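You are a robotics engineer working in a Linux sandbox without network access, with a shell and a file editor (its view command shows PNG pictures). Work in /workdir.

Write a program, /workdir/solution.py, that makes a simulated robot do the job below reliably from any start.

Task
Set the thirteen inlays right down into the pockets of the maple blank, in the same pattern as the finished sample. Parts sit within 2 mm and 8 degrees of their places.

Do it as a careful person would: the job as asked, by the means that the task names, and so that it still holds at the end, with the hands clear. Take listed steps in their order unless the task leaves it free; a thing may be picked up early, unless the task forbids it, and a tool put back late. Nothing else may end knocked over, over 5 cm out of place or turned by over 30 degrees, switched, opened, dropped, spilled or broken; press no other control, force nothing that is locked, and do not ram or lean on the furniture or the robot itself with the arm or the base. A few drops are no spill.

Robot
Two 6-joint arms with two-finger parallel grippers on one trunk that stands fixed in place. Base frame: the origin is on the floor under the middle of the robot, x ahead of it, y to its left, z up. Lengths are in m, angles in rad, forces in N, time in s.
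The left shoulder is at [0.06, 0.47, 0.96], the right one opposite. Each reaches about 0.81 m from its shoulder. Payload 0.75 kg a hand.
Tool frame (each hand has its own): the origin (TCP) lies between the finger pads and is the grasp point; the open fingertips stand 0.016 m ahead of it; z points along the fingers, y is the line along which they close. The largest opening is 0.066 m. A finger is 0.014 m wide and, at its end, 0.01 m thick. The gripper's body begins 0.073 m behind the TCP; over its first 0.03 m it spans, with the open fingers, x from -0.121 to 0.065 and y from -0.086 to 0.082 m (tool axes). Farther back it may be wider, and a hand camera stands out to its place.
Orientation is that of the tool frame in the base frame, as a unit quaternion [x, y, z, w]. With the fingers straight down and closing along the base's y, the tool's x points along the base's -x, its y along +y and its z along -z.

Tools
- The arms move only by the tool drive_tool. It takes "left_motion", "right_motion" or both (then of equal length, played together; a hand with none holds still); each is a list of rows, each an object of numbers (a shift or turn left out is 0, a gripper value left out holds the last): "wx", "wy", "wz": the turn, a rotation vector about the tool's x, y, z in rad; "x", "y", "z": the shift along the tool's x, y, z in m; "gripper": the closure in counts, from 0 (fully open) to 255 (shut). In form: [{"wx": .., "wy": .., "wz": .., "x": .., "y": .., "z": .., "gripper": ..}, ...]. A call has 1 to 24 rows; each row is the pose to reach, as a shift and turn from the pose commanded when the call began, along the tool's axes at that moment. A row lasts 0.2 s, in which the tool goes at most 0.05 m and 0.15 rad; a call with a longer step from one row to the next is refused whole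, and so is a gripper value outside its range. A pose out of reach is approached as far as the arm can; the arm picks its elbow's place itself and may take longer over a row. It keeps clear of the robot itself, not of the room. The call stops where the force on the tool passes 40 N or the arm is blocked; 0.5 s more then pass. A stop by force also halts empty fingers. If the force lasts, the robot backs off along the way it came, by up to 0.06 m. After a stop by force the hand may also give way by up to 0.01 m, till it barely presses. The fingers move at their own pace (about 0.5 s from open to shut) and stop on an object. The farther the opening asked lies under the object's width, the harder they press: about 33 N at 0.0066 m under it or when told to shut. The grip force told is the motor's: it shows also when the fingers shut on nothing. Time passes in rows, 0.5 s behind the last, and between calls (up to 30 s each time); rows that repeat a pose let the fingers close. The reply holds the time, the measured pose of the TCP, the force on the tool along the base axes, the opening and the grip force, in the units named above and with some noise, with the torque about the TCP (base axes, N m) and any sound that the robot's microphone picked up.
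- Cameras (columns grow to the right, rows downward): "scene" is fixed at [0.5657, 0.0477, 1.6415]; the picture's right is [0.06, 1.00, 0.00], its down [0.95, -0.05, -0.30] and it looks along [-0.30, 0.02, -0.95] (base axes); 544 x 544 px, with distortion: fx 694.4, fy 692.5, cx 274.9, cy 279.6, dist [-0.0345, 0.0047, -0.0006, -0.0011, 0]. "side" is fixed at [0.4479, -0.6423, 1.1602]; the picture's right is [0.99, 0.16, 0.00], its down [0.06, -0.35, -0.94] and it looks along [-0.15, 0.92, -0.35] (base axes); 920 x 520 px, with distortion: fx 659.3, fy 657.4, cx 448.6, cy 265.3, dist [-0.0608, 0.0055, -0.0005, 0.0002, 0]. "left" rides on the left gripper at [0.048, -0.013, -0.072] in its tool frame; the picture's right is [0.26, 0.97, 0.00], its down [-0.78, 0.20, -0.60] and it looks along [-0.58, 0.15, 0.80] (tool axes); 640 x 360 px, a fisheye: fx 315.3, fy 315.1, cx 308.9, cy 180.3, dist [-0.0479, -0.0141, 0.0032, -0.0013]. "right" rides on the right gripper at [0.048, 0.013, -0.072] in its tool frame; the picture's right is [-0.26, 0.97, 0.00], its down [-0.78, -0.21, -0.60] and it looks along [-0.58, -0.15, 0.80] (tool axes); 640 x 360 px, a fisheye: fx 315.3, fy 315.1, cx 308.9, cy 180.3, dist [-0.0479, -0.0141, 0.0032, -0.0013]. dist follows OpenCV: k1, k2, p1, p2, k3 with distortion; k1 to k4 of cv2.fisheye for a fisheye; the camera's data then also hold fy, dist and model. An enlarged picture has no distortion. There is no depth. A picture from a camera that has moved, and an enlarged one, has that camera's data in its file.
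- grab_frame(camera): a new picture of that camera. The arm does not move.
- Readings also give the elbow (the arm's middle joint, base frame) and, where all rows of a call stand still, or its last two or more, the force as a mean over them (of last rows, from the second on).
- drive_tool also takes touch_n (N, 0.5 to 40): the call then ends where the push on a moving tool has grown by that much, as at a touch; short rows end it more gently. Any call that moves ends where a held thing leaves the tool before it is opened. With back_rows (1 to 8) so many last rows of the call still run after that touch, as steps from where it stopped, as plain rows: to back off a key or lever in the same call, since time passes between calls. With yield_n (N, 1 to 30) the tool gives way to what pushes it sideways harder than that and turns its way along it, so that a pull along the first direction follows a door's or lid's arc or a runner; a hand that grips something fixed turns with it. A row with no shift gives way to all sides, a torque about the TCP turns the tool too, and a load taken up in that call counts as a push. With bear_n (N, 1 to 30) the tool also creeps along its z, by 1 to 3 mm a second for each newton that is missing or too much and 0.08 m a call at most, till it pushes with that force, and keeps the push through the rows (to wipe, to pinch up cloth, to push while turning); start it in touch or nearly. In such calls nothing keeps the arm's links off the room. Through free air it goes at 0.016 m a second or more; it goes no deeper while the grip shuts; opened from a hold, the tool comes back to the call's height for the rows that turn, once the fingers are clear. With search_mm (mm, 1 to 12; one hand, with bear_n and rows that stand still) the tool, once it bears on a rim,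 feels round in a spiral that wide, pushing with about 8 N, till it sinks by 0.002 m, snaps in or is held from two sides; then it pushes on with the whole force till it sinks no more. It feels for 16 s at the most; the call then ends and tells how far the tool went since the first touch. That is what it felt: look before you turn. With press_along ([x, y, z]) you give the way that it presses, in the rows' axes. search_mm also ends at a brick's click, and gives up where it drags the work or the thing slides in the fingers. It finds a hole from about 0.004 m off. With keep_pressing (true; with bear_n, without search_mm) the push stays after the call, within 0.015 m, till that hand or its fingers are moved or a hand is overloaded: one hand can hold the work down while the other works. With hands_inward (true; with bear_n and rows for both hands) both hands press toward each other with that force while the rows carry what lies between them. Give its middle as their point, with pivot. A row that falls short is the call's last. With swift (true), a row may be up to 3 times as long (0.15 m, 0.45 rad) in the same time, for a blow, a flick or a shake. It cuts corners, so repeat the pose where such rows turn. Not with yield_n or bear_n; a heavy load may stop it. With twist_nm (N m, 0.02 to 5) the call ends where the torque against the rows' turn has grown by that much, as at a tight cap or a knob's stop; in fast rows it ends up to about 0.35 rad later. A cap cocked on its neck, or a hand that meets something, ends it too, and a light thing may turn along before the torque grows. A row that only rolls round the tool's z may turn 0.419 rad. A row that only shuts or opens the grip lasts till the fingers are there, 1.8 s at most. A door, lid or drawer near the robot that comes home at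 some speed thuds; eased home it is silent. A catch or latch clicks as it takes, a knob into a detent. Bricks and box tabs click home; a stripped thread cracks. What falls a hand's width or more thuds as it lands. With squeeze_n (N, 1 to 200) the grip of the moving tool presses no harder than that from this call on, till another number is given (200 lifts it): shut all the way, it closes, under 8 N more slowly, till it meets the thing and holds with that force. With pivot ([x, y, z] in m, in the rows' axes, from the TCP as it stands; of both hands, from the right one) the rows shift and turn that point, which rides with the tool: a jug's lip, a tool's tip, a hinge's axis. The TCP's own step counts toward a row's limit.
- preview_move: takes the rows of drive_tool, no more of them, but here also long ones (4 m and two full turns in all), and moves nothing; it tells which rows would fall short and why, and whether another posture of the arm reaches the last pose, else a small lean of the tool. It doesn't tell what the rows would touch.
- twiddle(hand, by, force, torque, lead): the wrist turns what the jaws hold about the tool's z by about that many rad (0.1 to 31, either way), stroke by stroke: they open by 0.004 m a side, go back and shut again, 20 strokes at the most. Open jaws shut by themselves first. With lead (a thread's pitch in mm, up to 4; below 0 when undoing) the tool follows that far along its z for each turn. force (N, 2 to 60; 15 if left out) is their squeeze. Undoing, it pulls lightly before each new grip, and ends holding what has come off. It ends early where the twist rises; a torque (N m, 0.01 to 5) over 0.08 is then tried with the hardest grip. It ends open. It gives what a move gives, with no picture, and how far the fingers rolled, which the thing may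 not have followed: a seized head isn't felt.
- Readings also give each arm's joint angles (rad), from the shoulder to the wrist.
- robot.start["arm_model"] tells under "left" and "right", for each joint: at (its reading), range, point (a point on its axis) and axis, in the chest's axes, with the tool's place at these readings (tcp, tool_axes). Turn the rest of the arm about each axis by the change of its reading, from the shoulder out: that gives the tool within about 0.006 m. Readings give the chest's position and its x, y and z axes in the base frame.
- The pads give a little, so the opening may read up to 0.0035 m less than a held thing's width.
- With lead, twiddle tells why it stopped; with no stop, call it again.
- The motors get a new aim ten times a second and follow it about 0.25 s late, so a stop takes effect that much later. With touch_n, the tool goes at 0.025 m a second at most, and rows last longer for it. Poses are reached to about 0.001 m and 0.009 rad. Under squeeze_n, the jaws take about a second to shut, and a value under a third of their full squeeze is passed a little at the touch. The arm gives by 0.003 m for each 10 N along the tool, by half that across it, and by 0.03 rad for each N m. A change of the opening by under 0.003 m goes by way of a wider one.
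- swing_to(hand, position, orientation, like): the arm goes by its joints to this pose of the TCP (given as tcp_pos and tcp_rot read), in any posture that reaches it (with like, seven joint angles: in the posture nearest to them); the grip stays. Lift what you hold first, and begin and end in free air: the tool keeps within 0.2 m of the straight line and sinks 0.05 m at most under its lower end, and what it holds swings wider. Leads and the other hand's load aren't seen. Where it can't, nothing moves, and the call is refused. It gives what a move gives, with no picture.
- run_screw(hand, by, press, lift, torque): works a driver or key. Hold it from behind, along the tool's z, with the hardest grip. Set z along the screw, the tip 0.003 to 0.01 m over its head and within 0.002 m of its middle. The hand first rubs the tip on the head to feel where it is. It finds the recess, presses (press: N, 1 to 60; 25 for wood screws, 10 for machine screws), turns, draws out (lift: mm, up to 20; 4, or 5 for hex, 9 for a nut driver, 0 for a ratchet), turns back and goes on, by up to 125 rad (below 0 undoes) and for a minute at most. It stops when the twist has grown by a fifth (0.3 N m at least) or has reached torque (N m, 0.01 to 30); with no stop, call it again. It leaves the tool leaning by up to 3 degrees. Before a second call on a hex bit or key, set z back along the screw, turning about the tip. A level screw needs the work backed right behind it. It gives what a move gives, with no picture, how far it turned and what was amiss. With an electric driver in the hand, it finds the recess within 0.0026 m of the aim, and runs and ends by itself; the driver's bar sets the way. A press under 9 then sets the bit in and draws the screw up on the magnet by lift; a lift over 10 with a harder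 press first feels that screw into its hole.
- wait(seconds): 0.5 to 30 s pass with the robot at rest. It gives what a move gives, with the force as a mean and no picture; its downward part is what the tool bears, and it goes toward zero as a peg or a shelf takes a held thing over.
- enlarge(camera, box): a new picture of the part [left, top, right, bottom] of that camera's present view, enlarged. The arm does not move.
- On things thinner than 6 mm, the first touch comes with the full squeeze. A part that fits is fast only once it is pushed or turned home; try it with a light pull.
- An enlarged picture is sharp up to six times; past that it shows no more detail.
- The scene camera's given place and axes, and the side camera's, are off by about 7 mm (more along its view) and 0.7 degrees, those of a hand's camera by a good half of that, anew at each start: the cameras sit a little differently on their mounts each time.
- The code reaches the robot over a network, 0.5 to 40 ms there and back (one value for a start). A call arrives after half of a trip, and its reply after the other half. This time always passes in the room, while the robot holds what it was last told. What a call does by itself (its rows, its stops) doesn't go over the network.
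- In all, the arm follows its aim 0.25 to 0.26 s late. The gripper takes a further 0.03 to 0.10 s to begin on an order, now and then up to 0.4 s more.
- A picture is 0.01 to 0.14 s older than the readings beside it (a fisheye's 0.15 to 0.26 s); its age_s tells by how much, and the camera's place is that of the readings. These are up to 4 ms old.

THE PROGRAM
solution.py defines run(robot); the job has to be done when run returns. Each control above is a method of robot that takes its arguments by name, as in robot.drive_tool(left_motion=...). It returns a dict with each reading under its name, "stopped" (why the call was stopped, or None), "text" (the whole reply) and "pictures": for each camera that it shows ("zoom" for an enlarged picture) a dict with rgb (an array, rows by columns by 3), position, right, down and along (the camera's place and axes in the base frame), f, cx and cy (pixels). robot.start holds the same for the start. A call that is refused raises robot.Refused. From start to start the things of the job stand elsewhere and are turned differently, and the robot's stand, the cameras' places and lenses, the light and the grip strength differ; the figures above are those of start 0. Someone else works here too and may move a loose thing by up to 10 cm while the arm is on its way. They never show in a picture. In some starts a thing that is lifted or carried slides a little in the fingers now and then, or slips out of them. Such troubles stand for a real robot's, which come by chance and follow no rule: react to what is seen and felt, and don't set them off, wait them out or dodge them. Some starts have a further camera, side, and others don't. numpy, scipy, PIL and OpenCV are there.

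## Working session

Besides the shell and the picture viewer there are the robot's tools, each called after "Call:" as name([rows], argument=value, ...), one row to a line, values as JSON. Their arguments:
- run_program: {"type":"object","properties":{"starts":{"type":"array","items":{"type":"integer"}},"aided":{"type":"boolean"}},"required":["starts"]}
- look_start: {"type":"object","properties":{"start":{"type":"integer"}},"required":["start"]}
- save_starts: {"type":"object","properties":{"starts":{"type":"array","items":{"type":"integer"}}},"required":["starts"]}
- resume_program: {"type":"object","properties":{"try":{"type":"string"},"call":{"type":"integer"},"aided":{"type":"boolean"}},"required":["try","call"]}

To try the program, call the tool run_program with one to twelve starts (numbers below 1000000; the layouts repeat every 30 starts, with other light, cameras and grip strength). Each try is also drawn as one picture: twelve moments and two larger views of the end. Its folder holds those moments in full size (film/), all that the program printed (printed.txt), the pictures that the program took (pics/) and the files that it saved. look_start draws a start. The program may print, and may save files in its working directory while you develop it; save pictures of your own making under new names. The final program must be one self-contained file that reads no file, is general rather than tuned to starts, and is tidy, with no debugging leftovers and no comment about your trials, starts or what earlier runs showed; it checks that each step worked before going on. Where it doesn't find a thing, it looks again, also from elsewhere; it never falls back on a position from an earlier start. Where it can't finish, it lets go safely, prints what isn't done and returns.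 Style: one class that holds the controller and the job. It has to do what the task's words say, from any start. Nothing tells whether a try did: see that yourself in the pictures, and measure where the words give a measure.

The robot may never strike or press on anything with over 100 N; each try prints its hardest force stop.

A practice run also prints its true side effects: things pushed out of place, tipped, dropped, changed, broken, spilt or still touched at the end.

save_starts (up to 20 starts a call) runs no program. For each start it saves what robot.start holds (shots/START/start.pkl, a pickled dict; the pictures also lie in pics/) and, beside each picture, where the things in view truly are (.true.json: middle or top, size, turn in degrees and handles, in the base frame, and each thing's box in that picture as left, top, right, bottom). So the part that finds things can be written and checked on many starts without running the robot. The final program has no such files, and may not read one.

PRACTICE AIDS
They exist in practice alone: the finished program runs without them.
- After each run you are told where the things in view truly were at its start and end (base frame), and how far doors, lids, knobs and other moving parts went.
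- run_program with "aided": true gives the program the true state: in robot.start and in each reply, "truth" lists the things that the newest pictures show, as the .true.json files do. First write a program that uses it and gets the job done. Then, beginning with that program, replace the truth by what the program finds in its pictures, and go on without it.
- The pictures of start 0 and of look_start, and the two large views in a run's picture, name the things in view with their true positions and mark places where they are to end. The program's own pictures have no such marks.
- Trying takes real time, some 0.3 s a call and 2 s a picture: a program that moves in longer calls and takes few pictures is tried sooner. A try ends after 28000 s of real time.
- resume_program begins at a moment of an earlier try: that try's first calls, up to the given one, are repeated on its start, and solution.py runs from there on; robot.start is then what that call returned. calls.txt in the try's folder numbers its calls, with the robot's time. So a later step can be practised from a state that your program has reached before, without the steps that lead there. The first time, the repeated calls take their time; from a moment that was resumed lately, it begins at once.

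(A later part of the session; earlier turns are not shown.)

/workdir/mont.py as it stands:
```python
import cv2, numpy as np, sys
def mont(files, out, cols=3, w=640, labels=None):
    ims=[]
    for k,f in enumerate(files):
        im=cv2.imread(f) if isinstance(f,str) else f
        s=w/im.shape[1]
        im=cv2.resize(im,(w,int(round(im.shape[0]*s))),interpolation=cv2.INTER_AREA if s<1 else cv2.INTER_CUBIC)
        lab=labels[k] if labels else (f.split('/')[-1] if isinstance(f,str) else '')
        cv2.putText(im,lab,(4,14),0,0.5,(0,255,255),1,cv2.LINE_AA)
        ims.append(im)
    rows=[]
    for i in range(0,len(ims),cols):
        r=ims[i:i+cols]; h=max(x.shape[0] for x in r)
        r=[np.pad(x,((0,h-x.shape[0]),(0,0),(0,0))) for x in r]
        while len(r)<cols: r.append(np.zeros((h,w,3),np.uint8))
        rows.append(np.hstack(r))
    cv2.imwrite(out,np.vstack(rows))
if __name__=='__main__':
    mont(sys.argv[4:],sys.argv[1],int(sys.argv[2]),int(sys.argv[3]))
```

View /tmp/m.png

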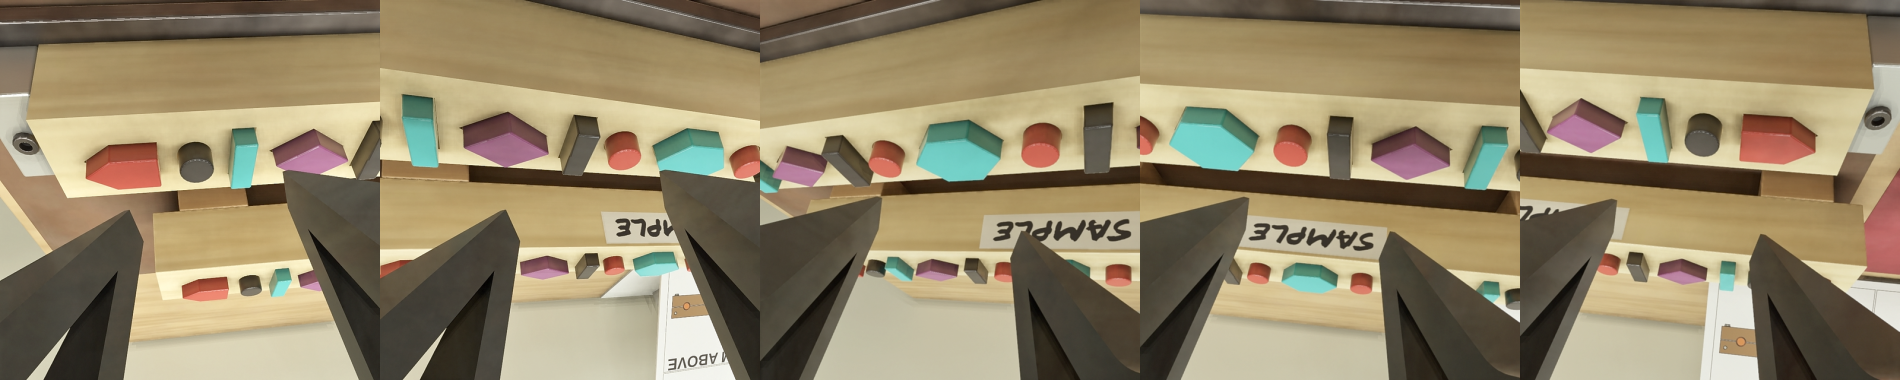

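```bash
cd /workdir && cat endpics.py; sed -n 1,140p solution.py
```

```text
import cv2,glob,sys,numpy as np
rows=[]
for d in sys.argv[1:]:
    fs=sorted(glob.glob(f'runs/{d}/pics/*_zoom.png'))[-5:]
    rows.append(np.hstack([cv2.resize(np.clip(255*(cv2.imread(f)/255.)**0.8,0,255).astype(np.uint8),(380,380),interpolation=cv2.INTER_AREA) for f in fs]))
cv2.imwrite('/tmp/m.png',np.vstack(rows))
"""Sets thirteen inlays into the pockets of the maple blank, in the pattern of the sample.

Lengths are in metres and angles in radians; a pose is a 4 x 4 matrix. The hand frame is the tool
frame moved forward to the fingertips. The blank's frame lies in the middle of its top face, with y
along the row of pockets. An inlay's frame lies in its middle, with the axes it has when it is set.
"""
import itertools
from types import SimpleNamespace as Record

import cv2
import numpy as np
from scipy import ndimage
from scipy.spatial.transform import Rotation

cv2.setNumThreads(1)

MM = 0.001
DEG = np.pi / 180
UP = np.array([0.0, 0.0, 1.0])


# ---------------------------------------------------------------- poses

def unit(v):
    v = np.asarray(v, float)
    return v / np.maximum(np.linalg.norm(v, axis=-1, keepdims=True), 1e-12)


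def pairings(first, second):
    """Each of the first values with each of the second, as two flat arrays; the first changes the faster."""
    return [grid.ravel() for grid in np.meshgrid(first, second)]


def pose(rotation=np.eye(3), place=(0, 0, 0)):
    out = np.eye(4)
    out[:3, :3], out[:3, 3] = rotation, place
    return out


def shift(*place):
    return pose(place=np.hstack(place))


def turn(vector):
    return pose(cv2.Rodrigues(np.asarray(vector, float))[0])


def about(axis, angle):
    return turn(np.eye(3)['xyz'.index(axis)] * angle)


def inverse(a):
    return pose(a[:3, :3].T, -a[:3, :3].T @ a[:3, 3])


def carry(a, points):
    return np.asarray(points) @ a[:3, :3].T + a[:3, 3]


def twist(a):
    """The shift and the rotation vector of a pose, as six numbers."""
    return np.r_[a[:3, 3], Rotation.from_matrix(a[:3, :3]).as_rotvec()]


def untwist(six):
    return shift(six[:3]) @ turn(six[3:])


def gap(a, b):
    """Shift and turn, along the base axes, that take pose a to pose b."""
    return np.r_[b[:3, 3] - a[:3, 3], Rotation.from_matrix(b[:3, :3] @ a[:3, :3].T).as_rotvec()]


def moved(a, six):
    """Pose a, shifted and turned about its own origin along the base axes."""
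    return pose(turn(six[3:])[:3, :3] @ a[:3, :3], a[:3, 3] + six[:3])


def scatter(shift_sd, turn_sd):
    """The variance of a pose that is known this well."""
    return np.diag(np.r_[np.ones(3) * shift_sd, np.ones(3) * turn_sd] ** 2)


def spread(shift_sd, turn_sd):
    """The information on a pose that is known this well."""
    return np.linalg.inv(scatter(shift_sd, turn_sd))


# ---------------------------------------------------------------- solids

def ring(radius, count=36):
    angles = np.arange(count) * 2 * np.pi / count
    return radius * np.c_[np.cos(angles), np.sin(angles)]


def side_normals(outline):
    along = unit(np.roll(outline, -1, 0) - outline)
    return np.c_[along[:, 1], -along[:, 0]]


def grown(outline, by):
    """A convex, counter-clockwise outline with each side moved outward."""
    after = side_normals(outline)
    before = np.roll(after, 1, 0)
    return outline + by * (before + after) / (1 + (before * after).sum(1))[:, None]


def beads(a, b, step):
    count = max(1, int(np.linalg.norm(b - a) / step))
    return a + (b - a) * ((np.arange(count) + 0.5) / count)[:, None]


def frustum(low, high, radius=0.0, step=0.7 * MM):
    """A convex solid between two matching polygons, its edges rounded, with points along its edges."""
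    count, corners = len(low), np.vstack([low, high])
    after = np.roll(np.arange(count), -1)
    anchors = np.vstack([low, low[:1], high[:1]])
    normals = unit(np.vstack([np.cross(low[after] - low, high - low),
                              np.cross(low[1] - low[0], low[2] - low[1]),
                              np.cross(high[1] - high[0], high[2] - high[1])]))
    normals *= np.sign(((anchors - corners.mean(0)) * normals).sum(1))[:, None]
    rows = []
    for i, k in enumerate(after):
        for a, b, faces in ((low[i], low[k], (i, count)), (high[i], high[k], (i, count + 1)),
                            (low[k], high[k], (i, k))):
            rows += [np.r_[point, unit(b - a), normals[faces[0]], normals[faces[1]]] for point in beads(a, b, step)]
    points, tangents, first, second = np.split(np.array(rows), 4, axis=1)
    return Record(corners=corners, normals=normals, levels=(anchors * normals).sum(1) + radius, radius=radius,
                  points=points, tangents=tangents, first=first, second=second)


def prism(outline, bottom, top, radius=0.0, step=0.7 * MM):
    core = grown(outline, -radius)
    ones = np.ones(len(core))
    return frustum(np.c_[core, ones * (bottom + radius)], np.c_[core, ones * (top - radius)], radius, step)


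def rectangle(half_x, half_y):
    return np.array([[half_x, -half_y], [half_x, half_y], [-half_x, half_y], [-half_x, -half_y]])
```

Call:
run_program(starts=[342,343,344,345,346,347,348,349,350,351,352,353])

```text
start 342: the program ran to its end; ended at 944 s after 457 calls; force stops 0; side effects: none; picture: runs/032_start342/film.png
truly, at the start (base frame, m): red arrow inlay middle [0.473, 0.113, 0.753], turned -101.0 degrees; black dot inlay middle [0.443, 0.089, 0.753], turned 148.0 degrees; teal bar inlay middle [0.473, -0.043, 0.753], turned 3.0 degrees; purple diamond inlay middle [0.428, -0.069, 0.753], turned 100.0 degrees; black bar inlay middle [0.438, 0.2, 0.753], turned 122.0 degrees; red dot inlay middle [0.473, 0.061, 0.753], turned 91.0 degrees; teal lozenge inlay middle [0.378, 0.068, 0.746], turned 148.0 degrees; red dot inlay middle [0.387, -0.03, 0.746], turned 106.0 degrees; black bar inlay middle [0.36, -0.143, 0.746], turned -141.0 degrees; purple diamond inlay middle [0.428, 0.139, 0.753], turned 96.0 degrees; teal bar inlay middle [0.473, 0.009, 0.753], turned -10.0 degrees; black dot inlay middle [0.42, -0.01, 0.753], turned -96.0 degrees; red arrow inlay middle [0.488, 0.236, 0.746], turned 29.0 degrees; orange tip clamp middle [0.51, 0.373, 0.773], turned -90.0 degrees; orange tip clamp middle [0.51, 0.319, 0.773], turned -90.0 degrees; blue cue tip middle [0.412, 0.373, 0.761], turned -90.0 degrees
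truly, at the end (base frame, m): red arrow inlay middle [0.552, -0.104, 0.789], turned -90.0 degrees; black dot inlay middle [0.553, 0.149, 0.789], turned 20.0 degrees; teal bar inlay middle [0.552, -0.061, 0.789], turned -90.0 degrees; purple diamond inlay middle [0.552, -0.036, 0.789], turned 90.0 degrees; black bar inlay middle [0.552, -0.011, 0.789], turned 90.0 degrees; red dot inlay middle [0.553, 0.064, 0.789], turned 35.0 degrees; teal lozenge inlay middle [0.552, 0.035, 0.789], turned 89.0 degrees; red dot inlay middle [0.552, 0.006, 0.789], turned 44.0 degrees; black bar inlay middle [0.553, 0.081, 0.789], turned -90.0 degrees; purple diamond inlay middle [0.553, 0.107, 0.789], turned 90.0 degrees; teal bar inlay middle [0.553, 0.131, 0.789], turned 90.0 degrees; black dot inlay middle [0.552, -0.078, 0.789], turned -110.0 degrees; red arrow inlay middle [0.553, 0.175, 0.789], turned 90.0 degrees; blue cue tip middle [0.412, 0.373, 0.761], turned -90.0 degrees; black cue tip middle [0.412, 0.427, 0.761], turned -90.0 degrees; green cue tip middle [0.412, 0.319, 0.761], turned -90.0 degrees
Looking again: the purple diamond is not where it was seen.
All thirteen inlays are set.

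start 343: the program ran to its end; ended at 986 s after 452 calls; force stops 0; side effects: none; picture: runs/032_start343/film.png
truly, at the start (base frame, m): red arrow inlay middle [0.474, -0.015, 0.753], turned -106.0 degrees; black dot inlay middle [0.427, -0.037, 0.753], turned 81.0 degrees; teal bar inlay middle [0.464, -0.194, 0.753], turned -82.0 degrees; purple diamond inlay middle [0.415, -0.207, 0.753], turned -56.0 degrees; black bar inlay middle [0.453, 0.135, 0.746], turned -129.0 degrees; red dot inlay middle [0.487, -0.064, 0.753], turned 112.0 degrees; teal lozenge inlay middle [0.423, -0.089, 0.753], turned -87.0 degrees; red dot inlay middle [0.47, -0.262, 0.753], turned 30.0 degrees; black bar inlay middle [0.362, -0.261, 0.746], turned 120.0 degrees; purple diamond inlay middle [0.408, 0.022, 0.751], turned -163.0 degrees; teal bar inlay middle [0.476, -0.107, 0.753], turned -29.0 degrees; black dot inlay middle [0.418, -0.141, 0.753], turned 82.0 degrees; red arrow inlay middle [0.475, 0.065, 0.753], turned -64.0 degrees; green cue tip middle [0.412, 0.219, 0.761], turned -90.0 degrees; white ferrule middle [0.46, 0.219, 0.759], turned -90.0 degrees; blue cue tip middle [0.412, 0.273, 0.761], turned -90.0 degrees
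truly, at the end (base frame, m): red arrow inlay middle [0.553, -0.205, 0.789], turned -90.0 degrees; black dot inlay middle [0.553, 0.048, 0.789], turned 15.0 degrees; teal bar inlay middle [0.553, -0.161, 0.789], turned -90.0 degrees; purple diamond inlay middle [0.553, -0.136, 0.789], turned -90.0 degrees; black bar inlay middle [0.553, -0.019, 0.789], turned -90.0 degrees; red dot inlay middle [0.553, -0.036, 0.789], turned -149.0 degrees; teal lozenge inlay middle [0.553, -0.065, 0.789], turned -90.0 degrees; red dot inlay middle [0.553, -0.094, 0.789], turned 165.0 degrees; black bar inlay middle [0.553, -0.111, 0.789], turned -90.0 degrees; purple diamond inlay middle [0.553, 0.006, 0.789], turned -90.0 degrees; teal bar inlay middle [0.552, 0.031, 0.789], turned 90.0 degrees; black dot inlay middle [0.553, -0.179, 0.789], turned 10.0 degrees; red arrow inlay middle [0.553, 0.075, 0.789], turned 91.0 degrees; brown cue tip middle [0.412, 0.381, 0.761], turned -90.0 degrees; black cue tip middle [0.412, 0.327, 0.761], turned -90.0 degrees; blue cue tip middle [0.412, 0.273, 0.761], turned -90.0 degrees
All thirteen inlays are set.

start 344: the program ran to its end; ended at 1406 s after 748 calls; force stops 0; side effects: inlay on the floor; picture: runs/032_start344/film.png
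truly, at the start (base frame, m): red arrow inlay middle [0.524, 0.126, 0.753], turned -100.0 degrees; black dot inlay middle [0.479, 0.1, 0.753], turned 87.0 degrees; teal bar inlay middle [0.559, -0.049, 0.744], turned 172.0 degrees; purple diamond inlay middle [0.481, -0.056, 0.753], turned 101.0 degrees; black bar inlay middle [0.43, 0.22, 0.746], turned 27.0 degrees; red dot inlay middle [0.524, 0.074, 0.753], turned 92.0 degrees; teal lozenge inlay middle [0.423, 0.114, 0.746], turned -155.0 degrees; red dot inlay middle [0.485, -0.163, 0.746], turned 77.0 degrees; black bar inlay middle [0.422, -0.155, 0.746], turned -36.0 degrees; purple diamond inlay middle [0.442, 0.168, 0.748], turned -100.0 degrees; teal bar inlay middle [0.525, 0.022, 0.753], turned -9.0 degrees; black dot inlay middle [0.48, -0.004, 0.753], turned 88.0 degrees; red arrow inlay middle [0.499, 0.215, 0.753], turned -42.0 degrees; orange tip clamp middle [0.56, 0.319, 0.773], turned -90.0 degrees; green cue tip middle [0.462, 0.319, 0.761], turned -90.0 degrees; orange tip clamp middle [0.56, 0.373, 0.773], turned -90.0 degrees
truly, at the end (base frame, m): red arrow inlay middle [0.602, -0.105, 0.789], turned -90.0 degrees; black dot inlay middle [0.603, 0.148, 0.789], turned 0.0 degrees; teal bar inlay middle [0.602, -0.062, 0.789], turned 89.0 degrees; purple diamond inlay middle [0.602, -0.037, 0.789], turned 89.0 degrees; black bar inlay middle [0.603, 0.081, 0.789], turned -90.0 degrees; red dot inlay middle [0.603, 0.006, 0.789], turned 15.0 degrees; teal lozenge inlay middle [0.603, 0.035, 0.789], turned -90.0 degrees; red dot inlay middle [0.468, -0.353, 0.006], turned -40.0 degrees; black bar inlay middle [0.603, -0.012, 0.789], turned -90.0 degrees; purple diamond inlay middle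 [0.603, 0.106, 0.789], turned -91.0 degrees; teal bar inlay middle [0.603, 0.131, 0.789], turned 90.0 degrees; black dot inlay middle [0.603, -0.079, 0.789], turned 57.0 degrees; red arrow inlay middle [0.603, 0.174, 0.789], turned 90.0 degrees; black cue tip middle [0.462, 0.427, 0.761], turned -90.0 degrees; blue cue tip middle [0.462, 0.373, 0.761], turned -90.0 degrees; brown cue tip middle [0.462, 0.481, 0.761], turned -90.0 degrees
Looking again: the black bar sits badly in the fingers.
Looking again: the right arm stopped: stopped in row 14 (right hand): the held thing left the tool; the commanded pose is now the measured one.
Looking again: the left arm stopped: stopped in row 1 (left hand): the held thing left the tool; the commanded pose is now the measured one.
Not set: red dot (pocket 8 from the right)

start 345: the program ran to its end; ended at 1181 s after 534 calls; force stops 0; side effects: none; picture: runs/032_start345/film.png
truly, at the start (base frame, m): red arrow inlay middle [0.405, 0.124, 0.753], turned -100.0 degrees; black dot inlay middle [0.334, 0.111, 0.746], turned -90.0 degrees; teal bar inlay middle [0.439, -0.055, 0.744], turned -19.0 degrees; purple diamond inlay middle [0.331, -0.054, 0.748], turned -80.0 degrees; black bar inlay middle [0.329, 0.197, 0.75], turned 97.0 degrees; red dot inlay middle [0.405, 0.072, 0.753], turned 92.0 degrees; teal lozenge inlay middle [0.352, 0.064, 0.753], turned -11.0 degrees; red dot inlay middle [0.451, -0.087, 0.746], turned -93.0 degrees; black bar inlay middle [0.36, -0.119, 0.753], turned 56.0 degrees; purple diamond inlay middle [0.327, 0.158, 0.748], turned -96.0 degrees; teal bar inlay middle [0.406, 0.02, 0.753], turned -9.0 degrees; black dot inlay middle [0.361, -0.007, 0.753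], turned 88.0 degrees; red arrow inlay middle [0.404, 0.176, 0.753], turned -85.0 degrees; felt-topped inlay board middle [0.384, 0.046, 0.743], turned -89.0 degrees; pocketed maple blank middle [0.503, 0.035, 0.764], turned -90.0 degrees; green cue tip middle [0.362, 0.319, 0.761], turned -90.0 degrees
truly, at the end (base frame, m): red arrow inlay middle [0.503, -0.105, 0.789], turned -90.0 degrees; black dot inlay middle [0.503, 0.148, 0.789], turned -40.0 degrees; teal bar inlay middle [0.502, -0.062, 0.789], turned -90.0 degrees; purple diamond inlay middle [0.503, -0.037, 0.789], turned -90.0 degrees; black bar inlay middle [0.503, 0.081, 0.789], turned -91.0 degrees; red dot inlay middle [0.503, 0.064, 0.789], turned 123.0 degrees; teal lozenge inlay middle [0.503, 0.035, 0.789], turned -90.0 degrees; red dot inlay middle [0.503, 0.006, 0.789], turned 30.0 degrees; black bar inlay middle [0.503, -0.011, 0.789], turned -90.0 degrees; purple diamond inlay middle [0.503, 0.106, 0.789], turned -90.0 degrees; teal bar inlay middle [0.503, 0.131, 0.789], turned 90.0 degrees; black dot inlay middle [0.503, -0.079, 0.789], turned 40.0 degrees; red arrow inlay middle [0.503, 0.175, 0.789], turned 90.0 degrees; black cue tip middle [0.362, 0.427, 0.761], turned -90.0 degrees; blue cue tip middle [0.362, 0.373, 0.761], turned -90.0 degrees; brown cue tip middle [0.362, 0.481, 0.761], turned -90.0 degrees
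Looking again: the purple diamond is not under the hand.
All thirteen inlays are set.

start 346: the program ran to its end; ended at 856 s after 408 calls; force stops 0; side effects: none; picture: runs/032_start346/film.png
truly, at the start (base frame, m): red arrow inlay middle [0.477, 0.088, 0.753], turned -103.0 degrees; black dot inlay middle [0.403, 0.057, 0.746], turned -92.0 degrees; teal bar inlay middle [0.471, -0.068, 0.753], turned 1.0 degrees; purple diamond inlay middle [0.387, -0.052, 0.746], turned -146.0 degrees; black bar inlay middle [0.379, 0.156, 0.746], turned 42.0 degrees; red dot inlay middle [0.475, 0.036, 0.753], turned 89.0 degrees; teal lozenge inlay middle [0.359, 0.069, 0.746], turned 36.0 degrees; red dot inlay middle [0.469, -0.12, 0.753], turned 80.0 degrees; black bar inlay middle [0.385, -0.197, 0.746], turned -50.0 degrees; purple diamond inlay middle [0.432, 0.139, 0.753], turned 66.0 degrees; teal bar inlay middle [0.473, -0.016, 0.753], turned -12.0 degrees; black dot inlay middle [0.427, -0.04, 0.753], turned 85.0 degrees; red arrow inlay middle [0.471, 0.18, 0.753], turned -84.0 degrees; green cue tip middle [0.412, 0.269, 0.761], turned -90.0 degrees; white ferrule middle [0.46, 0.269, 0.759], turned -90.0 degrees; blue cue tip middle [0.412, 0.323, 0.761], turned -90.0 degrees
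truly, at the end (base frame, m): red arrow inlay middle [0.553, -0.155, 0.789], turned -90.0 degrees; black dot inlay middle [0.554, 0.098, 0.789], turned 102.0 degrees; teal bar inlay middle [0.553, -0.112, 0.789], turned -90.0 degrees; purple diamond inlay middle [0.553, -0.087, 0.789], turned -90.0 degrees; black bar inlay middle [0.553, 0.031, 0.789], turned -90.0 degrees; red dot inlay middle [0.553, 0.014, 0.789], turned 104.0 degrees; teal lozenge inlay middle [0.553, -0.016, 0.789], turned 90.0 degrees; red dot inlay middle [0.553, -0.045, 0.789], turned -150.0 degrees; black bar inlay middle [0.553, -0.062, 0.789], turned 90.0 degrees; purple diamond inlay middle [0.553, 0.056, 0.789], turned 90.0 degrees; teal bar inlay middle [0.553, 0.081, 0.789], turned -90.0 degrees; black dot inlay middle [0.553, -0.129, 0.789], turned 42.0 degrees; red arrow inlay middle [0.554, 0.124, 0.789], turned 89.0 degrees; black cue tip middle [0.412, 0.377, 0.761], turned -90.0 degrees; brown cue tip middle [0.412, 0.431, 0.761], turned -90.0 degrees; blue cue tip middle [0.412, 0.323, 0.761], turned -90.0 degrees
All thirteen inlays are set.

start 347: the program ran to its end; ended at 882 s after 406 calls; force stops 0; side effects: none; picture: runs/032_start347/film.png
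truly, at the start (base frame, m): red arrow inlay middle [0.423, 0.013, 0.753], turned -101.0 degrees; black dot inlay middle [0.378, -0.013, 0.753], turned 86.0 degrees; teal bar inlay middle [0.424, -0.163, 0.753], turned -120.0 degrees; purple diamond inlay middle [0.319, -0.08, 0.746], turned -4.0 degrees; black bar inlay middle [0.316, 0.091, 0.746], turned 133.0 degrees; red dot inlay middle [0.423, -0.039, 0.753], turned 91.0 degrees; teal lozenge inlay middle [0.333, -0.034, 0.746], turned 126.0 degrees; red dot inlay middle [0.456, -0.226, 0.746], turned 92.0 degrees; black bar inlay middle [0.33, -0.221, 0.746], turned 122.0 degrees; purple diamond inlay middle [0.326, 0.016, 0.746], turned 82.0 degrees; teal bar inlay middle [0.423, -0.091, 0.753], turned -10.0 degrees; black dot inlay middle [0.378, -0.117, 0.753], turned 87.0 degrees; red arrow inlay middle [0.404, 0.097, 0.753], turned -89.0 degrees; orange tip clamp middle [0.46, 0.219, 0.773], turned -90.0 degrees; green cue tip middle [0.362, 0.219, 0.761], turned -90.0 degrees; white ferrule middle [0.41, 0.219, 0.759], turned -90.0 degrees
truly, at the end (base frame, m): red arrow inlay middle [0.504, -0.205, 0.789], turned -90.0 degrees; black dot inlay middle [0.503, 0.048, 0.789], turned -16.0 degrees; teal bar inlay middle [0.504, -0.161, 0.789], turned -90.0 degrees; purple diamond inlay middle [0.504, -0.136, 0.789], turned 90.0 degrees; black bar inlay middle [0.504, -0.019, 0.789], turned -89.0 degrees; red dot inlay middle [0.504, -0.036, 0.789], turned 45.0 degrees; teal lozenge inlay middle [0.504, -0.065, 0.789], turned -90.0 degrees; red dot inlay middle [0.504, -0.094, 0.789], turned -124.0 degrees; black bar inlay middle [0.504, -0.111, 0.789], turned 90.0 degrees; purple diamond inlay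 middle [0.503, 0.006, 0.789], turned 89.0 degrees; teal bar inlay middle [0.504, 0.032, 0.789], turned 90.0 degrees; black dot inlay middle [0.504, -0.179, 0.789], turned -129.0 degrees; red arrow inlay middle [0.504, 0.075, 0.789], turned 90.0 degrees; brown cue tip middle [0.362, 0.381, 0.761], turned -90.0 degrees; black cue tip middle [0.362, 0.327, 0.761], turned -90.0 degrees; white ferrule middle [0.41, 0.381, 0.759], turned -90.0 degrees
Looking again: the black bar is not under the hand.
All thirteen inlays are set.

start 348: the program ran to its end; ended at 912 s after 434 calls; force stops 0; side effects: none; picture: runs/032_start348/film.png
truly, at the start (base frame, m): red arrow inlay middle [0.395, -0.005, 0.753], turned -115.0 degrees; black dot inlay middle [0.336, -0.017, 0.753], turned 85.0 degrees; teal bar inlay middle [0.378, -0.148, 0.753], turned 2.0 degrees; purple diamond inlay middle [0.333, -0.173, 0.753], turned 99.0 degrees; black bar inlay middle [0.353, 0.093, 0.753], turned -143.0 degrees; red dot inlay middle [0.38, -0.044, 0.753], turned 90.0 degrees; teal lozenge inlay middle [0.335, -0.069, 0.753], turned -83.0 degrees; red dot inlay middle [0.392, -0.214, 0.753], turned 34.0 degrees; black bar inlay middle [0.285, -0.261, 0.746], turned -31.0 degrees; purple diamond inlay middle [0.283, 0.072, 0.746], turned -74.0 degrees; teal bar inlay middle [0.396, -0.087, 0.753], turned 46.0 degrees; black dot inlay middle [0.334, -0.121, 0.753], turned 86.0 degrees; red arrow inlay middle [0.391, 0.126, 0.747], turned -8.0 degrees; orange tip clamp middle [0.41, 0.219, 0.773], turned -90.0 degrees; green cue tip middle [0.312, 0.219, 0.761], turned -90.0 degrees; white ferrule middle [0.36, 0.219, 0.759], turned -90.0 degrees
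truly, at the end (base frame, m): red arrow inlay middle [0.453, -0.205, 0.789], turned -90.0 degrees; black dot inlay middle [0.453, 0.048, 0.789], turned 75.0 degrees; teal bar inlay middle [0.453, -0.161, 0.789], turned -90.0 degrees; purple diamond inlay middle [0.453, -0.136, 0.789], turned 90.0 degrees; black bar inlay middle [0.453, -0.019, 0.789], turned 90.0 degrees; red dot inlay middle [0.453, -0.036, 0.789], turned 71.0 degrees; teal lozenge inlay middle [0.453, -0.065, 0.789], turned -90.0 degrees; red dot inlay middle [0.453, -0.094, 0.789], turned 89.0 degrees; black bar inlay middle [0.453, -0.111, 0.789], turned 90.0 degrees; purple diamond inlay middle [0.453, 0.007, 0.789], turned -90.0 degrees; teal bar inlay middle [0.453, 0.031, 0.789], turned 90.0 degrees; black dot inlay middle [0.453, -0.178, 0.789], turned -72.0 degrees; red arrow inlay middle [0.453, 0.075, 0.789], turned 90.0 degrees; brown cue tip middle [0.312, 0.381, 0.761], turned -90.0 degrees; black cue tip middle [0.312, 0.327, 0.761], turned -90.0 degrees; white ferrule middle [0.36, 0.381, 0.759], turned -90.0 degrees
Looking again: the purple diamond is not where it was seen.
All thirteen inlays are set.

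start 349: the program ran to its end; ended at 875 s after 376 calls; force stops 0; side effects: none; picture: runs/032_start349/film.png
truly, at the start (base frame, m): red arrow inlay middle [0.476, 0.171, 0.753], turned -101.0 degrees; black dot inlay middle [0.416, 0.154, 0.753], turned 107.0 degrees; teal bar inlay middle [0.477, 0.015, 0.753], turned 3.0 degrees; purple diamond inlay middle [0.386, -0.008, 0.746], turned 133.0 degrees; black bar inlay middle [0.402, 0.207, 0.746], turned -134.0 degrees; red dot inlay middle [0.477, 0.119, 0.753], turned 91.0 degrees; teal lozenge inlay middle [0.388, 0.105, 0.746], turned 163.0 degrees; red dot inlay middle [0.478, -0.037, 0.753], turned 82.0 degrees; black bar inlay middle [0.438, -0.038, 0.753], turned -105.0 degrees; purple diamond inlay middle [0.431, 0.197, 0.753], turned 96.0 degrees; teal bar inlay middle [0.477, 0.067, 0.753], turned -10.0 degrees; black dot inlay middle [0.432, 0.041, 0.753], turned 87.0 degrees; red arrow inlay middle [0.476, 0.223, 0.753], turned -86.0 degrees; felt-topped inlay board middle [0.455, 0.093, 0.743], turned -90.0 degrees; pocketed maple blank middle [0.553, 0.085, 0.764], turned -90.0 degrees; green cue tip middle [0.412, 0.369, 0.761], turned -90.0 degrees
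truly, at the end (base frame, m): red arrow inlay middle [0.554, -0.055, 0.789], turned -89.0 degrees; black dot inlay middle [0.553, 0.198, 0.789], turned -91.0 degrees; teal bar inlay middle [0.554, -0.011, 0.789], turned -90.0 degrees; purple diamond inlay middle [0.554, 0.013, 0.789], turned 90.0 degrees; black bar inlay middle [0.554, 0.131, 0.789], turned 90.0 degrees; red dot inlay middle [0.554, 0.114, 0.789], turned 139.0 degrees; teal lozenge inlay middle [0.554, 0.085, 0.789], turned -90.0 degrees; red dot inlay middle [0.554, 0.055, 0.789], turned 30.0 degrees; black bar inlay middle [0.554, 0.038, 0.789], turned -90.0 degrees; purple diamond inlay middle [0.553, 0.156, 0.789], turned 90.0 degrees; teal bar inlay middle [0.553, 0.181, 0.789], turned 89.0 degrees; black dot inlay middle [0.554, -0.029, 0.789], turned 151.0 degrees; red arrow inlay middle [0.553, 0.224, 0.789], turned 90.0 degrees; green cue tip middle [0.412, 0.369, 0.761], turned -90.0 degrees; blue cue tip middle [0.412, 0.423, 0.761], turned -90.0 degrees; black cue tip middle [0.412, 0.477, 0.761], turned -90.0 degrees
All thirteen inlays are set.

start 350: the program ran to its end; ended at 971 s after 450 calls; force stops 0; side effects: none; picture: runs/032_start350/film.png
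truly, at the start (base frame, m): red arrow inlay middle [0.433, 0.081, 0.753], turned 59.0 degrees; black dot inlay middle [0.378, 0.037, 0.753], turned 86.0 degrees; teal bar inlay middle [0.423, -0.093, 0.753], turned 3.0 degrees; purple diamond inlay middle [0.347, -0.104, 0.748], turned -99.0 degrees; black bar inlay middle [0.378, 0.141, 0.753], turned -6.0 degrees; red dot inlay middle [0.456, 0.041, 0.746], turned 89.0 degrees; teal lozenge inlay middle [0.323, -0.005, 0.746], turned -130.0 degrees; red dot inlay middle [0.4, -0.176, 0.753], turned -46.0 degrees; black bar inlay middle [0.363, -0.149, 0.753], turned -114.0 degrees; purple diamond inlay middle [0.321, 0.045, 0.746], turned 163.0 degrees; teal bar inlay middle [0.423, -0.041, 0.753], turned -10.0 degrees; black dot inlay middle [0.378, -0.067, 0.753], turned 87.0 degrees; red arrow inlay middle [0.376, 0.189, 0.746], turned 46.0 degrees; felt-topped inlay board middle [0.401, -0.015, 0.743], turned -90.0 degrees; pocketed maple blank middle [0.503, -0.015, 0.764], turned -90.0 degrees; green cue tip middle [0.362, 0.269, 0.761], turned -90.0 degrees
truly, at the end (base frame, m): red arrow inlay middle [0.503, -0.155, 0.789], turned -90.0 degrees; black dot inlay middle [0.503, 0.098, 0.789], turned 19.0 degrees; teal bar inlay middle [0.503, -0.112, 0.789], turned -90.0 degrees; purple diamond inlay middle [0.503, -0.087, 0.789], turned -91.0 degrees; black bar inlay middle [0.504, 0.031, 0.789], turned 90.0 degrees; red dot inlay middle [0.504, 0.014, 0.789], turned -32.0 degrees; teal lozenge inlay middle [0.503, -0.015, 0.789], turned -90.0 degrees; red dot inlay middle [0.503, -0.044, 0.789], turned 131.0 degrees; black bar inlay middle [0.503, -0.062, 0.789], turned -90.0 degrees; purple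 diamond inlay middle [0.503, 0.056, 0.789], turned 90.0 degrees; teal bar inlay middle [0.504, 0.081, 0.789], turned -90.0 degrees; black dot inlay middle [0.503, -0.129, 0.789], turned -104.0 degrees; red arrow inlay middle [0.504, 0.124, 0.789], turned 90.0 degrees; black cue tip middle [0.362, 0.377, 0.761], turned -90.0 degrees; brown cue tip middle [0.362, 0.431, 0.761], turned -90.0 degrees; blue cue tip middle [0.362, 0.323, 0.761], turned -90.0 degrees
All thirteen inlays are set.

start 351: the program ran to its end; ended at 899 s after 434 calls; force stops 0; side effects: none; picture: runs/032_start351/film.png
truly, at the start (base frame, m): red arrow inlay middle [0.425, 0.076, 0.753], turned -10.0 degrees; black dot inlay middle [0.378, 0.037, 0.753], turned 86.0 degrees; teal bar inlay middle [0.451, -0.135, 0.746], turned -161.0 degrees; purple diamond inlay middle [0.378, -0.119, 0.753], turned 100.0 degrees; black bar inlay middle [0.331, 0.187, 0.746], turned 29.0 degrees; red dot inlay middle [0.455, 0.037, 0.746], turned -151.0 degrees; teal lozenge inlay middle [0.313, -0.025, 0.746], turned 2.0 degrees; red dot inlay middle [0.389, -0.213, 0.746], turned -165.0 degrees; black bar inlay middle [0.378, -0.171, 0.753], turned -1.0 degrees; purple diamond inlay middle [0.329, 0.061, 0.746], turned -69.0 degrees; teal bar inlay middle [0.423, -0.041, 0.753], turned -10.0 degrees; black dot inlay middle [0.378, -0.067, 0.753], turned 87.0 degrees; red arrow inlay middle [0.423, 0.115, 0.753], turned -86.0 degrees; felt-topped inlay board middle [0.401, -0.015, 0.743], turned -90.0 degrees; pocketed maple blank middle [0.503, -0.015, 0.764], turned -90.0 degrees; finished inlay sample middle [0.606, 0.057, 0.774], turned -90.0 degrees
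truly, at the end (base frame, m): red arrow inlay middle [0.503, -0.155, 0.789], turned -90.0 degrees; black dot inlay middle [0.503, 0.098, 0.789], turned 176.0 degrees; teal bar inlay middle [0.503, -0.111, 0.789], turned -90.0 degrees; purple diamond inlay middle [0.503, -0.086, 0.789], turned 90.0 degrees; black bar inlay middle [0.503, 0.031, 0.789], turned -90.0 degrees; red dot inlay middle [0.503, 0.014, 0.789], turned 101.0 degrees; teal lozenge inlay middle [0.503, -0.015, 0.789], turned -90.0 degrees; red dot inlay middle [0.503, -0.044, 0.789], turned 30.0 degrees; black bar inlay middle [0.503, -0.061, 0.789], turned -90.0 degrees; purple diamond inlay middle [0.503, 0.056, 0.789], turned -90.0 degrees; teal bar inlay middle [0.503, 0.081, 0.789], turned 90.0 degrees; black dot inlay middle [0.503, -0.129, 0.789], turned -71.0 degrees; red arrow inlay middle [0.503, 0.125, 0.789], turned 90.0 degrees; black cue tip middle [0.362, 0.377, 0.761], turned -90.0 degrees; brown cue tip middle [0.362, 0.431, 0.761], turned -90.0 degrees; blue cue tip middle [0.362, 0.323, 0.761], turned -90.0 degrees
All thirteen inlays are set.

start 352: the program ran to its end; ended at 1033 s after 501 calls; force stops 0; side effects: none; picture: runs/032_start352/film.png
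truly, at the start (base frame, m): red arrow inlay middle [0.505, 0.113, 0.753], turned -103.0 degrees; black dot inlay middle [0.469, 0.125, 0.753], turned 116.0 degrees; teal bar inlay middle [0.5, -0.043, 0.753], turned 1.0 degrees; purple diamond inlay middle [0.447, -0.089, 0.753], turned 117.0 degrees; black bar inlay middle [0.409, 0.216, 0.746], turned 31.0 degrees; red dot inlay middle [0.503, 0.061, 0.753], turned 89.0 degrees; teal lozenge inlay middle [0.457, 0.036, 0.753], turned -84.0 degrees; red dot inlay middle [0.548, -0.139, 0.746], turned 9.0 degrees; black bar inlay middle [0.433, -0.152, 0.75], turned -31.0 degrees; purple diamond inlay middle [0.489, 0.159, 0.753], turned -24.0 degrees; teal bar inlay middle [0.516, -0.009, 0.753], turned -118.0 degrees; black dot inlay middle [0.456, -0.016, 0.753], turned 85.0 degrees; red arrow inlay middle [0.513, 0.206, 0.753], turned -139.0 degrees; green cue tip middle [0.462, 0.319, 0.761], turned -90.0 degrees; white ferrule middle [0.51, 0.319, 0.759], turned -90.0 degrees; blue cue tip middle [0.462, 0.373, 0.761], turned -90.0 degrees
truly, at the end (base frame, m): red arrow inlay middle [0.602, -0.105, 0.789], turned -90.0 degrees; black dot inlay middle [0.602, 0.148, 0.789], turned 114.0 degrees; teal bar inlay middle [0.602, -0.062, 0.789], turned -91.0 degrees; purple diamond inlay middle [0.601, -0.037, 0.789], turned 90.0 degrees; black bar inlay middle [0.602, -0.012, 0.789], turned 89.0 degrees; red dot inlay middle [0.602, 0.064, 0.789], turned 8.0 degrees; teal lozenge inlay middle [0.602, 0.035, 0.789], turned -90.0 degrees; red dot inlay middle [0.602, 0.005, 0.789], turned 102.0 degrees; black bar inlay middle [0.602, 0.081, 0.789], turned -89.0 degrees; purple diamond inlay middle [0.602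, 0.106, 0.789], turned -90.0 degrees; teal bar inlay middle [0.602, 0.131, 0.789], turned -91.0 degrees; black dot inlay middle [0.602, -0.079, 0.789], turned 44.0 degrees; red arrow inlay middle [0.602, 0.174, 0.789], turned 90.0 degrees; blue cue tip middle [0.462, 0.373, 0.761], turned -90.0 degrees; black cue tip middle [0.462, 0.427, 0.761], turned -90.0 degrees; green cue tip middle [0.462, 0.319, 0.761], turned -90.0 degrees
All thirteen inlays are set.

start 353: the program ran to its end; ended at 894 s after 422 calls; force stops 0; side effects: none; picture: runs/032_start353/film.png
truly, at the start (base frame, m): red arrow inlay middle [0.438, 0.151, 0.753], turned -70.0 degrees; black dot inlay middle [0.378, 0.137, 0.753], turned 86.0 degrees; teal bar inlay middle [0.42, 0.017, 0.753], turned -144.0 degrees; purple diamond inlay middle [0.378, -0.019, 0.753], turned 100.0 degrees; black bar inlay middle [0.334, 0.278, 0.746], turned -7.0 degrees; red dot inlay middle [0.423, 0.111, 0.753], turned 91.0 degrees; teal lozenge inlay middle [0.323, 0.116, 0.746], turned 129.0 degrees; red dot inlay middle [0.413, -0.023, 0.753], turned 66.0 degrees; black bar inlay middle [0.329, -0.063, 0.746], turned 47.0 degrees; purple diamond inlay middle [0.327, 0.177, 0.746], turned 58.0 degrees; teal bar inlay middle [0.433, 0.072, 0.753], turned 38.0 degrees; black dot inlay middle [0.378, 0.033, 0.753], turned 87.0 degrees; red arrow inlay middle [0.422, 0.277, 0.75], turned 78.0 degrees; felt-topped inlay board middle [0.401, 0.085, 0.743], turned -90.0 degrees; pocketed maple blank middle [0.503, 0.085, 0.764], turned -90.0 degrees; orange tip clamp middle [0.46, 0.369, 0.773], turned -90.0 degrees
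truly, at the end (base frame, m): red arrow inlay middle [0.504, -0.055, 0.789], turned -90.0 degrees; black dot inlay middle [0.504, 0.198, 0.789], turned -47.0 degrees; teal bar inlay middle [0.504, -0.012, 0.789], turned -90.0 degrees; purple diamond inlay middle [0.503, 0.013, 0.789], turned 91.0 degrees; black bar inlay middle [0.504, 0.131, 0.789], turned -90.0 degrees; red dot inlay middle [0.503, 0.114, 0.789], turned -17.0 degrees; teal lozenge inlay middle [0.504, 0.085, 0.789], turned -90.0 degrees; red dot inlay middle [0.503, 0.055, 0.789], turned -14.0 degrees; black bar inlay middle [0.504, 0.038, 0.789], turned 90.0 degrees; purple diamond inlay middle [0.503, 0.156, 0.789], turned 90.0 degrees; teal bar inlay middle [0.504, 0.181, 0.789], turned 89.0 degrees; black dot inlay middle [0.503, -0.029, 0.789], turned 49.0 degrees; red arrow inlay middle [0.503, 0.224, 0.789], turned 90.0 degrees; blue cue tip middle [0.362, 0.423, 0.761], turned -90.0 degrees; green cue tip middle [0.362, 0.369, 0.761], turned -90.0 degrees; black cue tip middle [0.362, 0.477, 0.761], turned -90.0 degrees
All thirteen inlays are set.
```

```bash
cd /workdir && cat runs/032_start344/printed.txt; grep -n -i -E "left the tool|thud|sound" runs/032_start344/calls.txt | head -20; wc -l runs/032_start344/calls.txt; ls runs/032_start344/pics | wc -l; cat cl.py; cat v.py
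```

```text
Looking again: the black bar sits badly in the fingers.
Looking again: the right arm stopped: stopped in row 14 (right hand): the held thing left the tool; the commanded pose is now the measured one.
Looking again: the left arm stopped: stopped in row 1 (left hand): the held thing left the tool; the commanded pose is now the measured one.
Not set: red dot (pocket 8 from the right)
748 runs/032_start344/calls.txt
646
import pickle,numpy as np,sys
np.set_printoptions(precision=3,suppress=True,linewidth=200)
f=open(f'/workdir/runs/{int(sys.argv[1]):03d}_start{sys.argv[2]}/calls.pkl','rb')
while True:
    try: d=pickle.load(f)
    except EOFError: break
    if int(sys.argv[3])<=d['n']<=int(sys.argv[4]): print(d['n'],d['who'][1:3],d['q'],d['cmd0'],d['hand'][:3,3],d['o'],len(d['rows'] or []),d['stopped'])
# v.py RUN START pics...  -> /tmp/m.png
import sys,cv2,numpy as np
from mont import mont
run,st=sys.argv[1:3]; a=sys.argv[3:]; crop=1.0; raw=False
if a[0].startswith('c'): crop=float(a[0][1:]); a=a[1:]
if a[0]=='raw': raw=True; a=a[1:]
ims=[]
for n in a:
    d=f'/workdir/runs/{int(run):03d}_start{st}'
    if raw:
        import pickle; im=cv2.imdecode(pickle.load(open(f'{d}/k{int(n):03d}.pkl','rb'))['rgb'],1)[:,:,::-1]; im=(255*(im/255.)**.7).astype(np.uint8)
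    else: im=cv2.imread(f'{d}/v{int(n):03d}.jpg')
    h,w=im.shape[:2]; m=int((1-crop)/2*h); k=int((1-crop)/2*w); ims.append(im[m:h-m,k:w-k].copy())
n=len(ims); cols=min(n,4) if n!=6 else 3
mont(ims,'/tmp/m.png',cols,{1:900,2:600,3:480}.get(cols,380),a)
```

View /workdir/runs/032_start344/film.png

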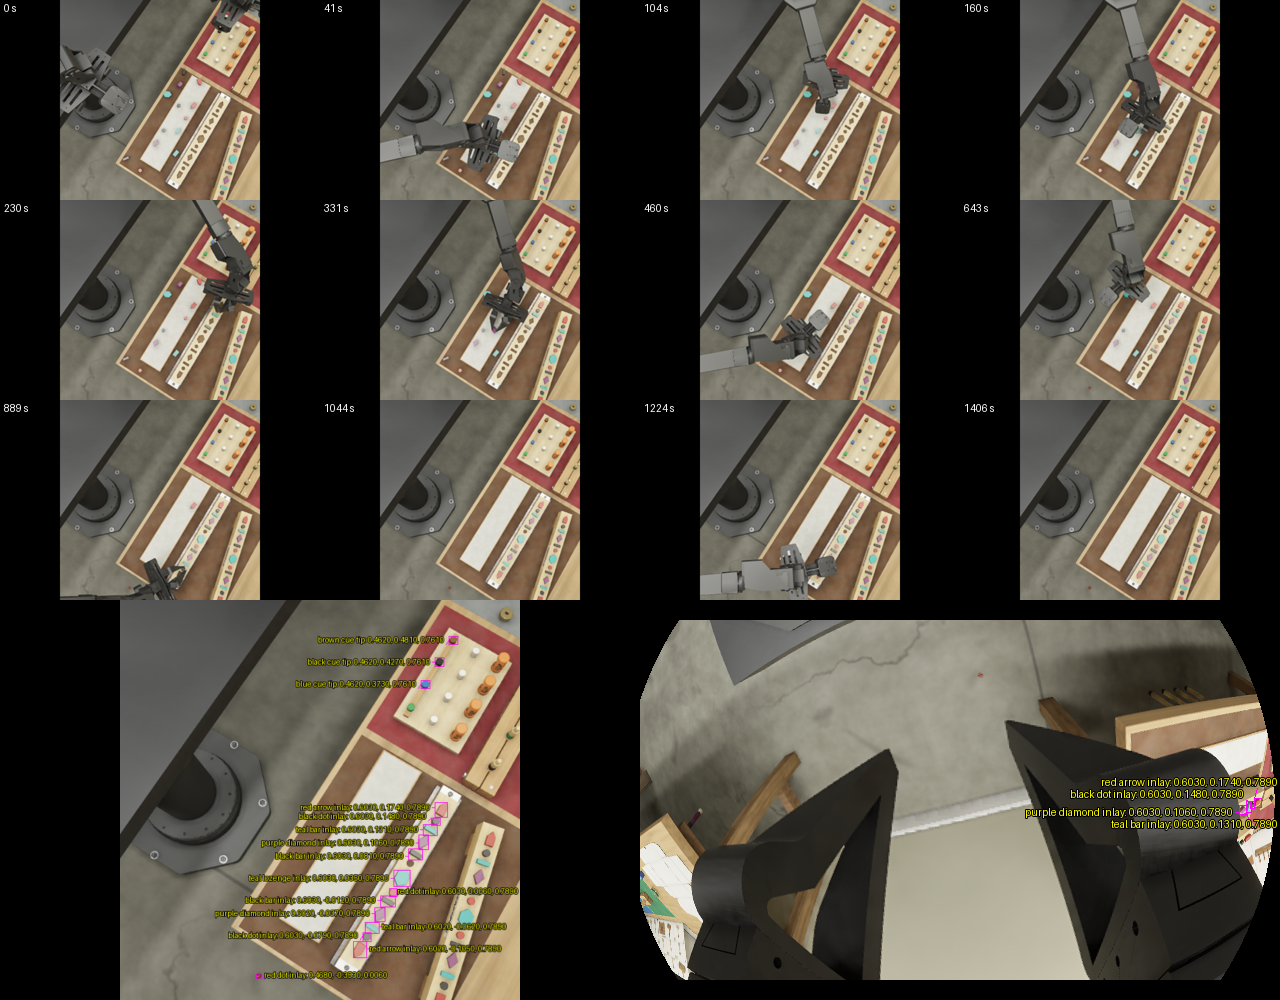

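```bash
cd /workdir && ls runs/032_start344/ ; awk 'NR>=200 && NR<=290' runs/032_start344/calls.txt | cut -c1-220
```

```text
calls.txt
film
film.png
pics
printed.txt
solution.py
200 437.4 s drive_tool
201 438.3 s drive_tool
202 439.6 s drive_tool
203 441.4 s drive_tool
204 443.4 s swing_to
205 443.4 s enlarge
206 443.4 s enlarge
207 443.5 s enlarge
208 443.5 s enlarge
209 443.5 s enlarge
210 443.5 s enlarge
211 443.6 s enlarge
212 443.6 s enlarge
213 443.6 s enlarge
214 458.3 s drive_tool
215 459.9 s drive_tool
216 459.9 s enlarge
217 468.7 s drive_tool
218 473.1 s drive_tool
219 473.2 s enlarge
220 474.9 s drive_tool
221 476.4 s drive_tool
222 477.9 s drive_tool
223 479.5 s drive_tool
224 479.5 s enlarge
225 480.5 s drive_tool
226 481.9 s drive_tool
227 484.8 s drive_tool
228 484.8 s enlarge
229 487.6 s drive_tool
230 487.6 s enlarge
231 493.4 s drive_tool
232 493.4 s enlarge
233 495.3 s drive_tool
234 495.3 s enlarge
235 499.4 s drive_tool
236 499.4 s enlarge
237 501.6 s drive_tool
238 501.6 s enlarge
239 507.3 s drive_tool
240 507.3 s enlarge
241 508.8 s drive_tool
242 510.1 s drive_tool
243 515.7 s drive_tool
244 520.5 s drive_tool
245 520.5 s enlarge
246 527.8 s drive_tool
247 529.7 s drive_tool
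248 529.7 s enlarge
249 538.1 s drive_tool
250 541.2 s drive_tool
251 541.2 s enlarge
252 542.9 s drive_tool
253 544.5 s drive_tool
254 546.0 s drive_tool
255 547.6 s drive_tool
256 549.1 s drive_tool
257 549.1 s enlarge
258 550.2 s drive_tool
259 551.3 s drive_tool
260 555.0 s drive_tool
261 556.6 s drive_tool
262 557.7 s drive_tool
263 559.6 s swing_to
264 559.7 s enlarge
265 559.7 s enlarge
266 559.7 s enlarge
267 559.8 s enlarge
268 559.8 s enlarge
269 559.8 s enlarge
270 559.8 s enlarge
271 559.9 s enlarge
272 559.9 s enlarge
273 576.2 s drive_tool
274 578.9 s drive_tool
275 578.9 s enlarge
276 587.8 s drive_tool
277 589.3 s drive_tool
278 589.3 s enlarge
279 591.0 s drive_tool
280 592.5 s drive_tool
281 592.6 s enlarge
282 593.6 s drive_tool
283 594.7 s drive_tool
284 600.3 s drive_tool
285 605.6 s drive_tool
286 611.0 s drive_tool
287 612.7 s drive_tool
288 612.7 s enlarge
289 616.8 s drive_tool
290 616.8 s enlarge
```

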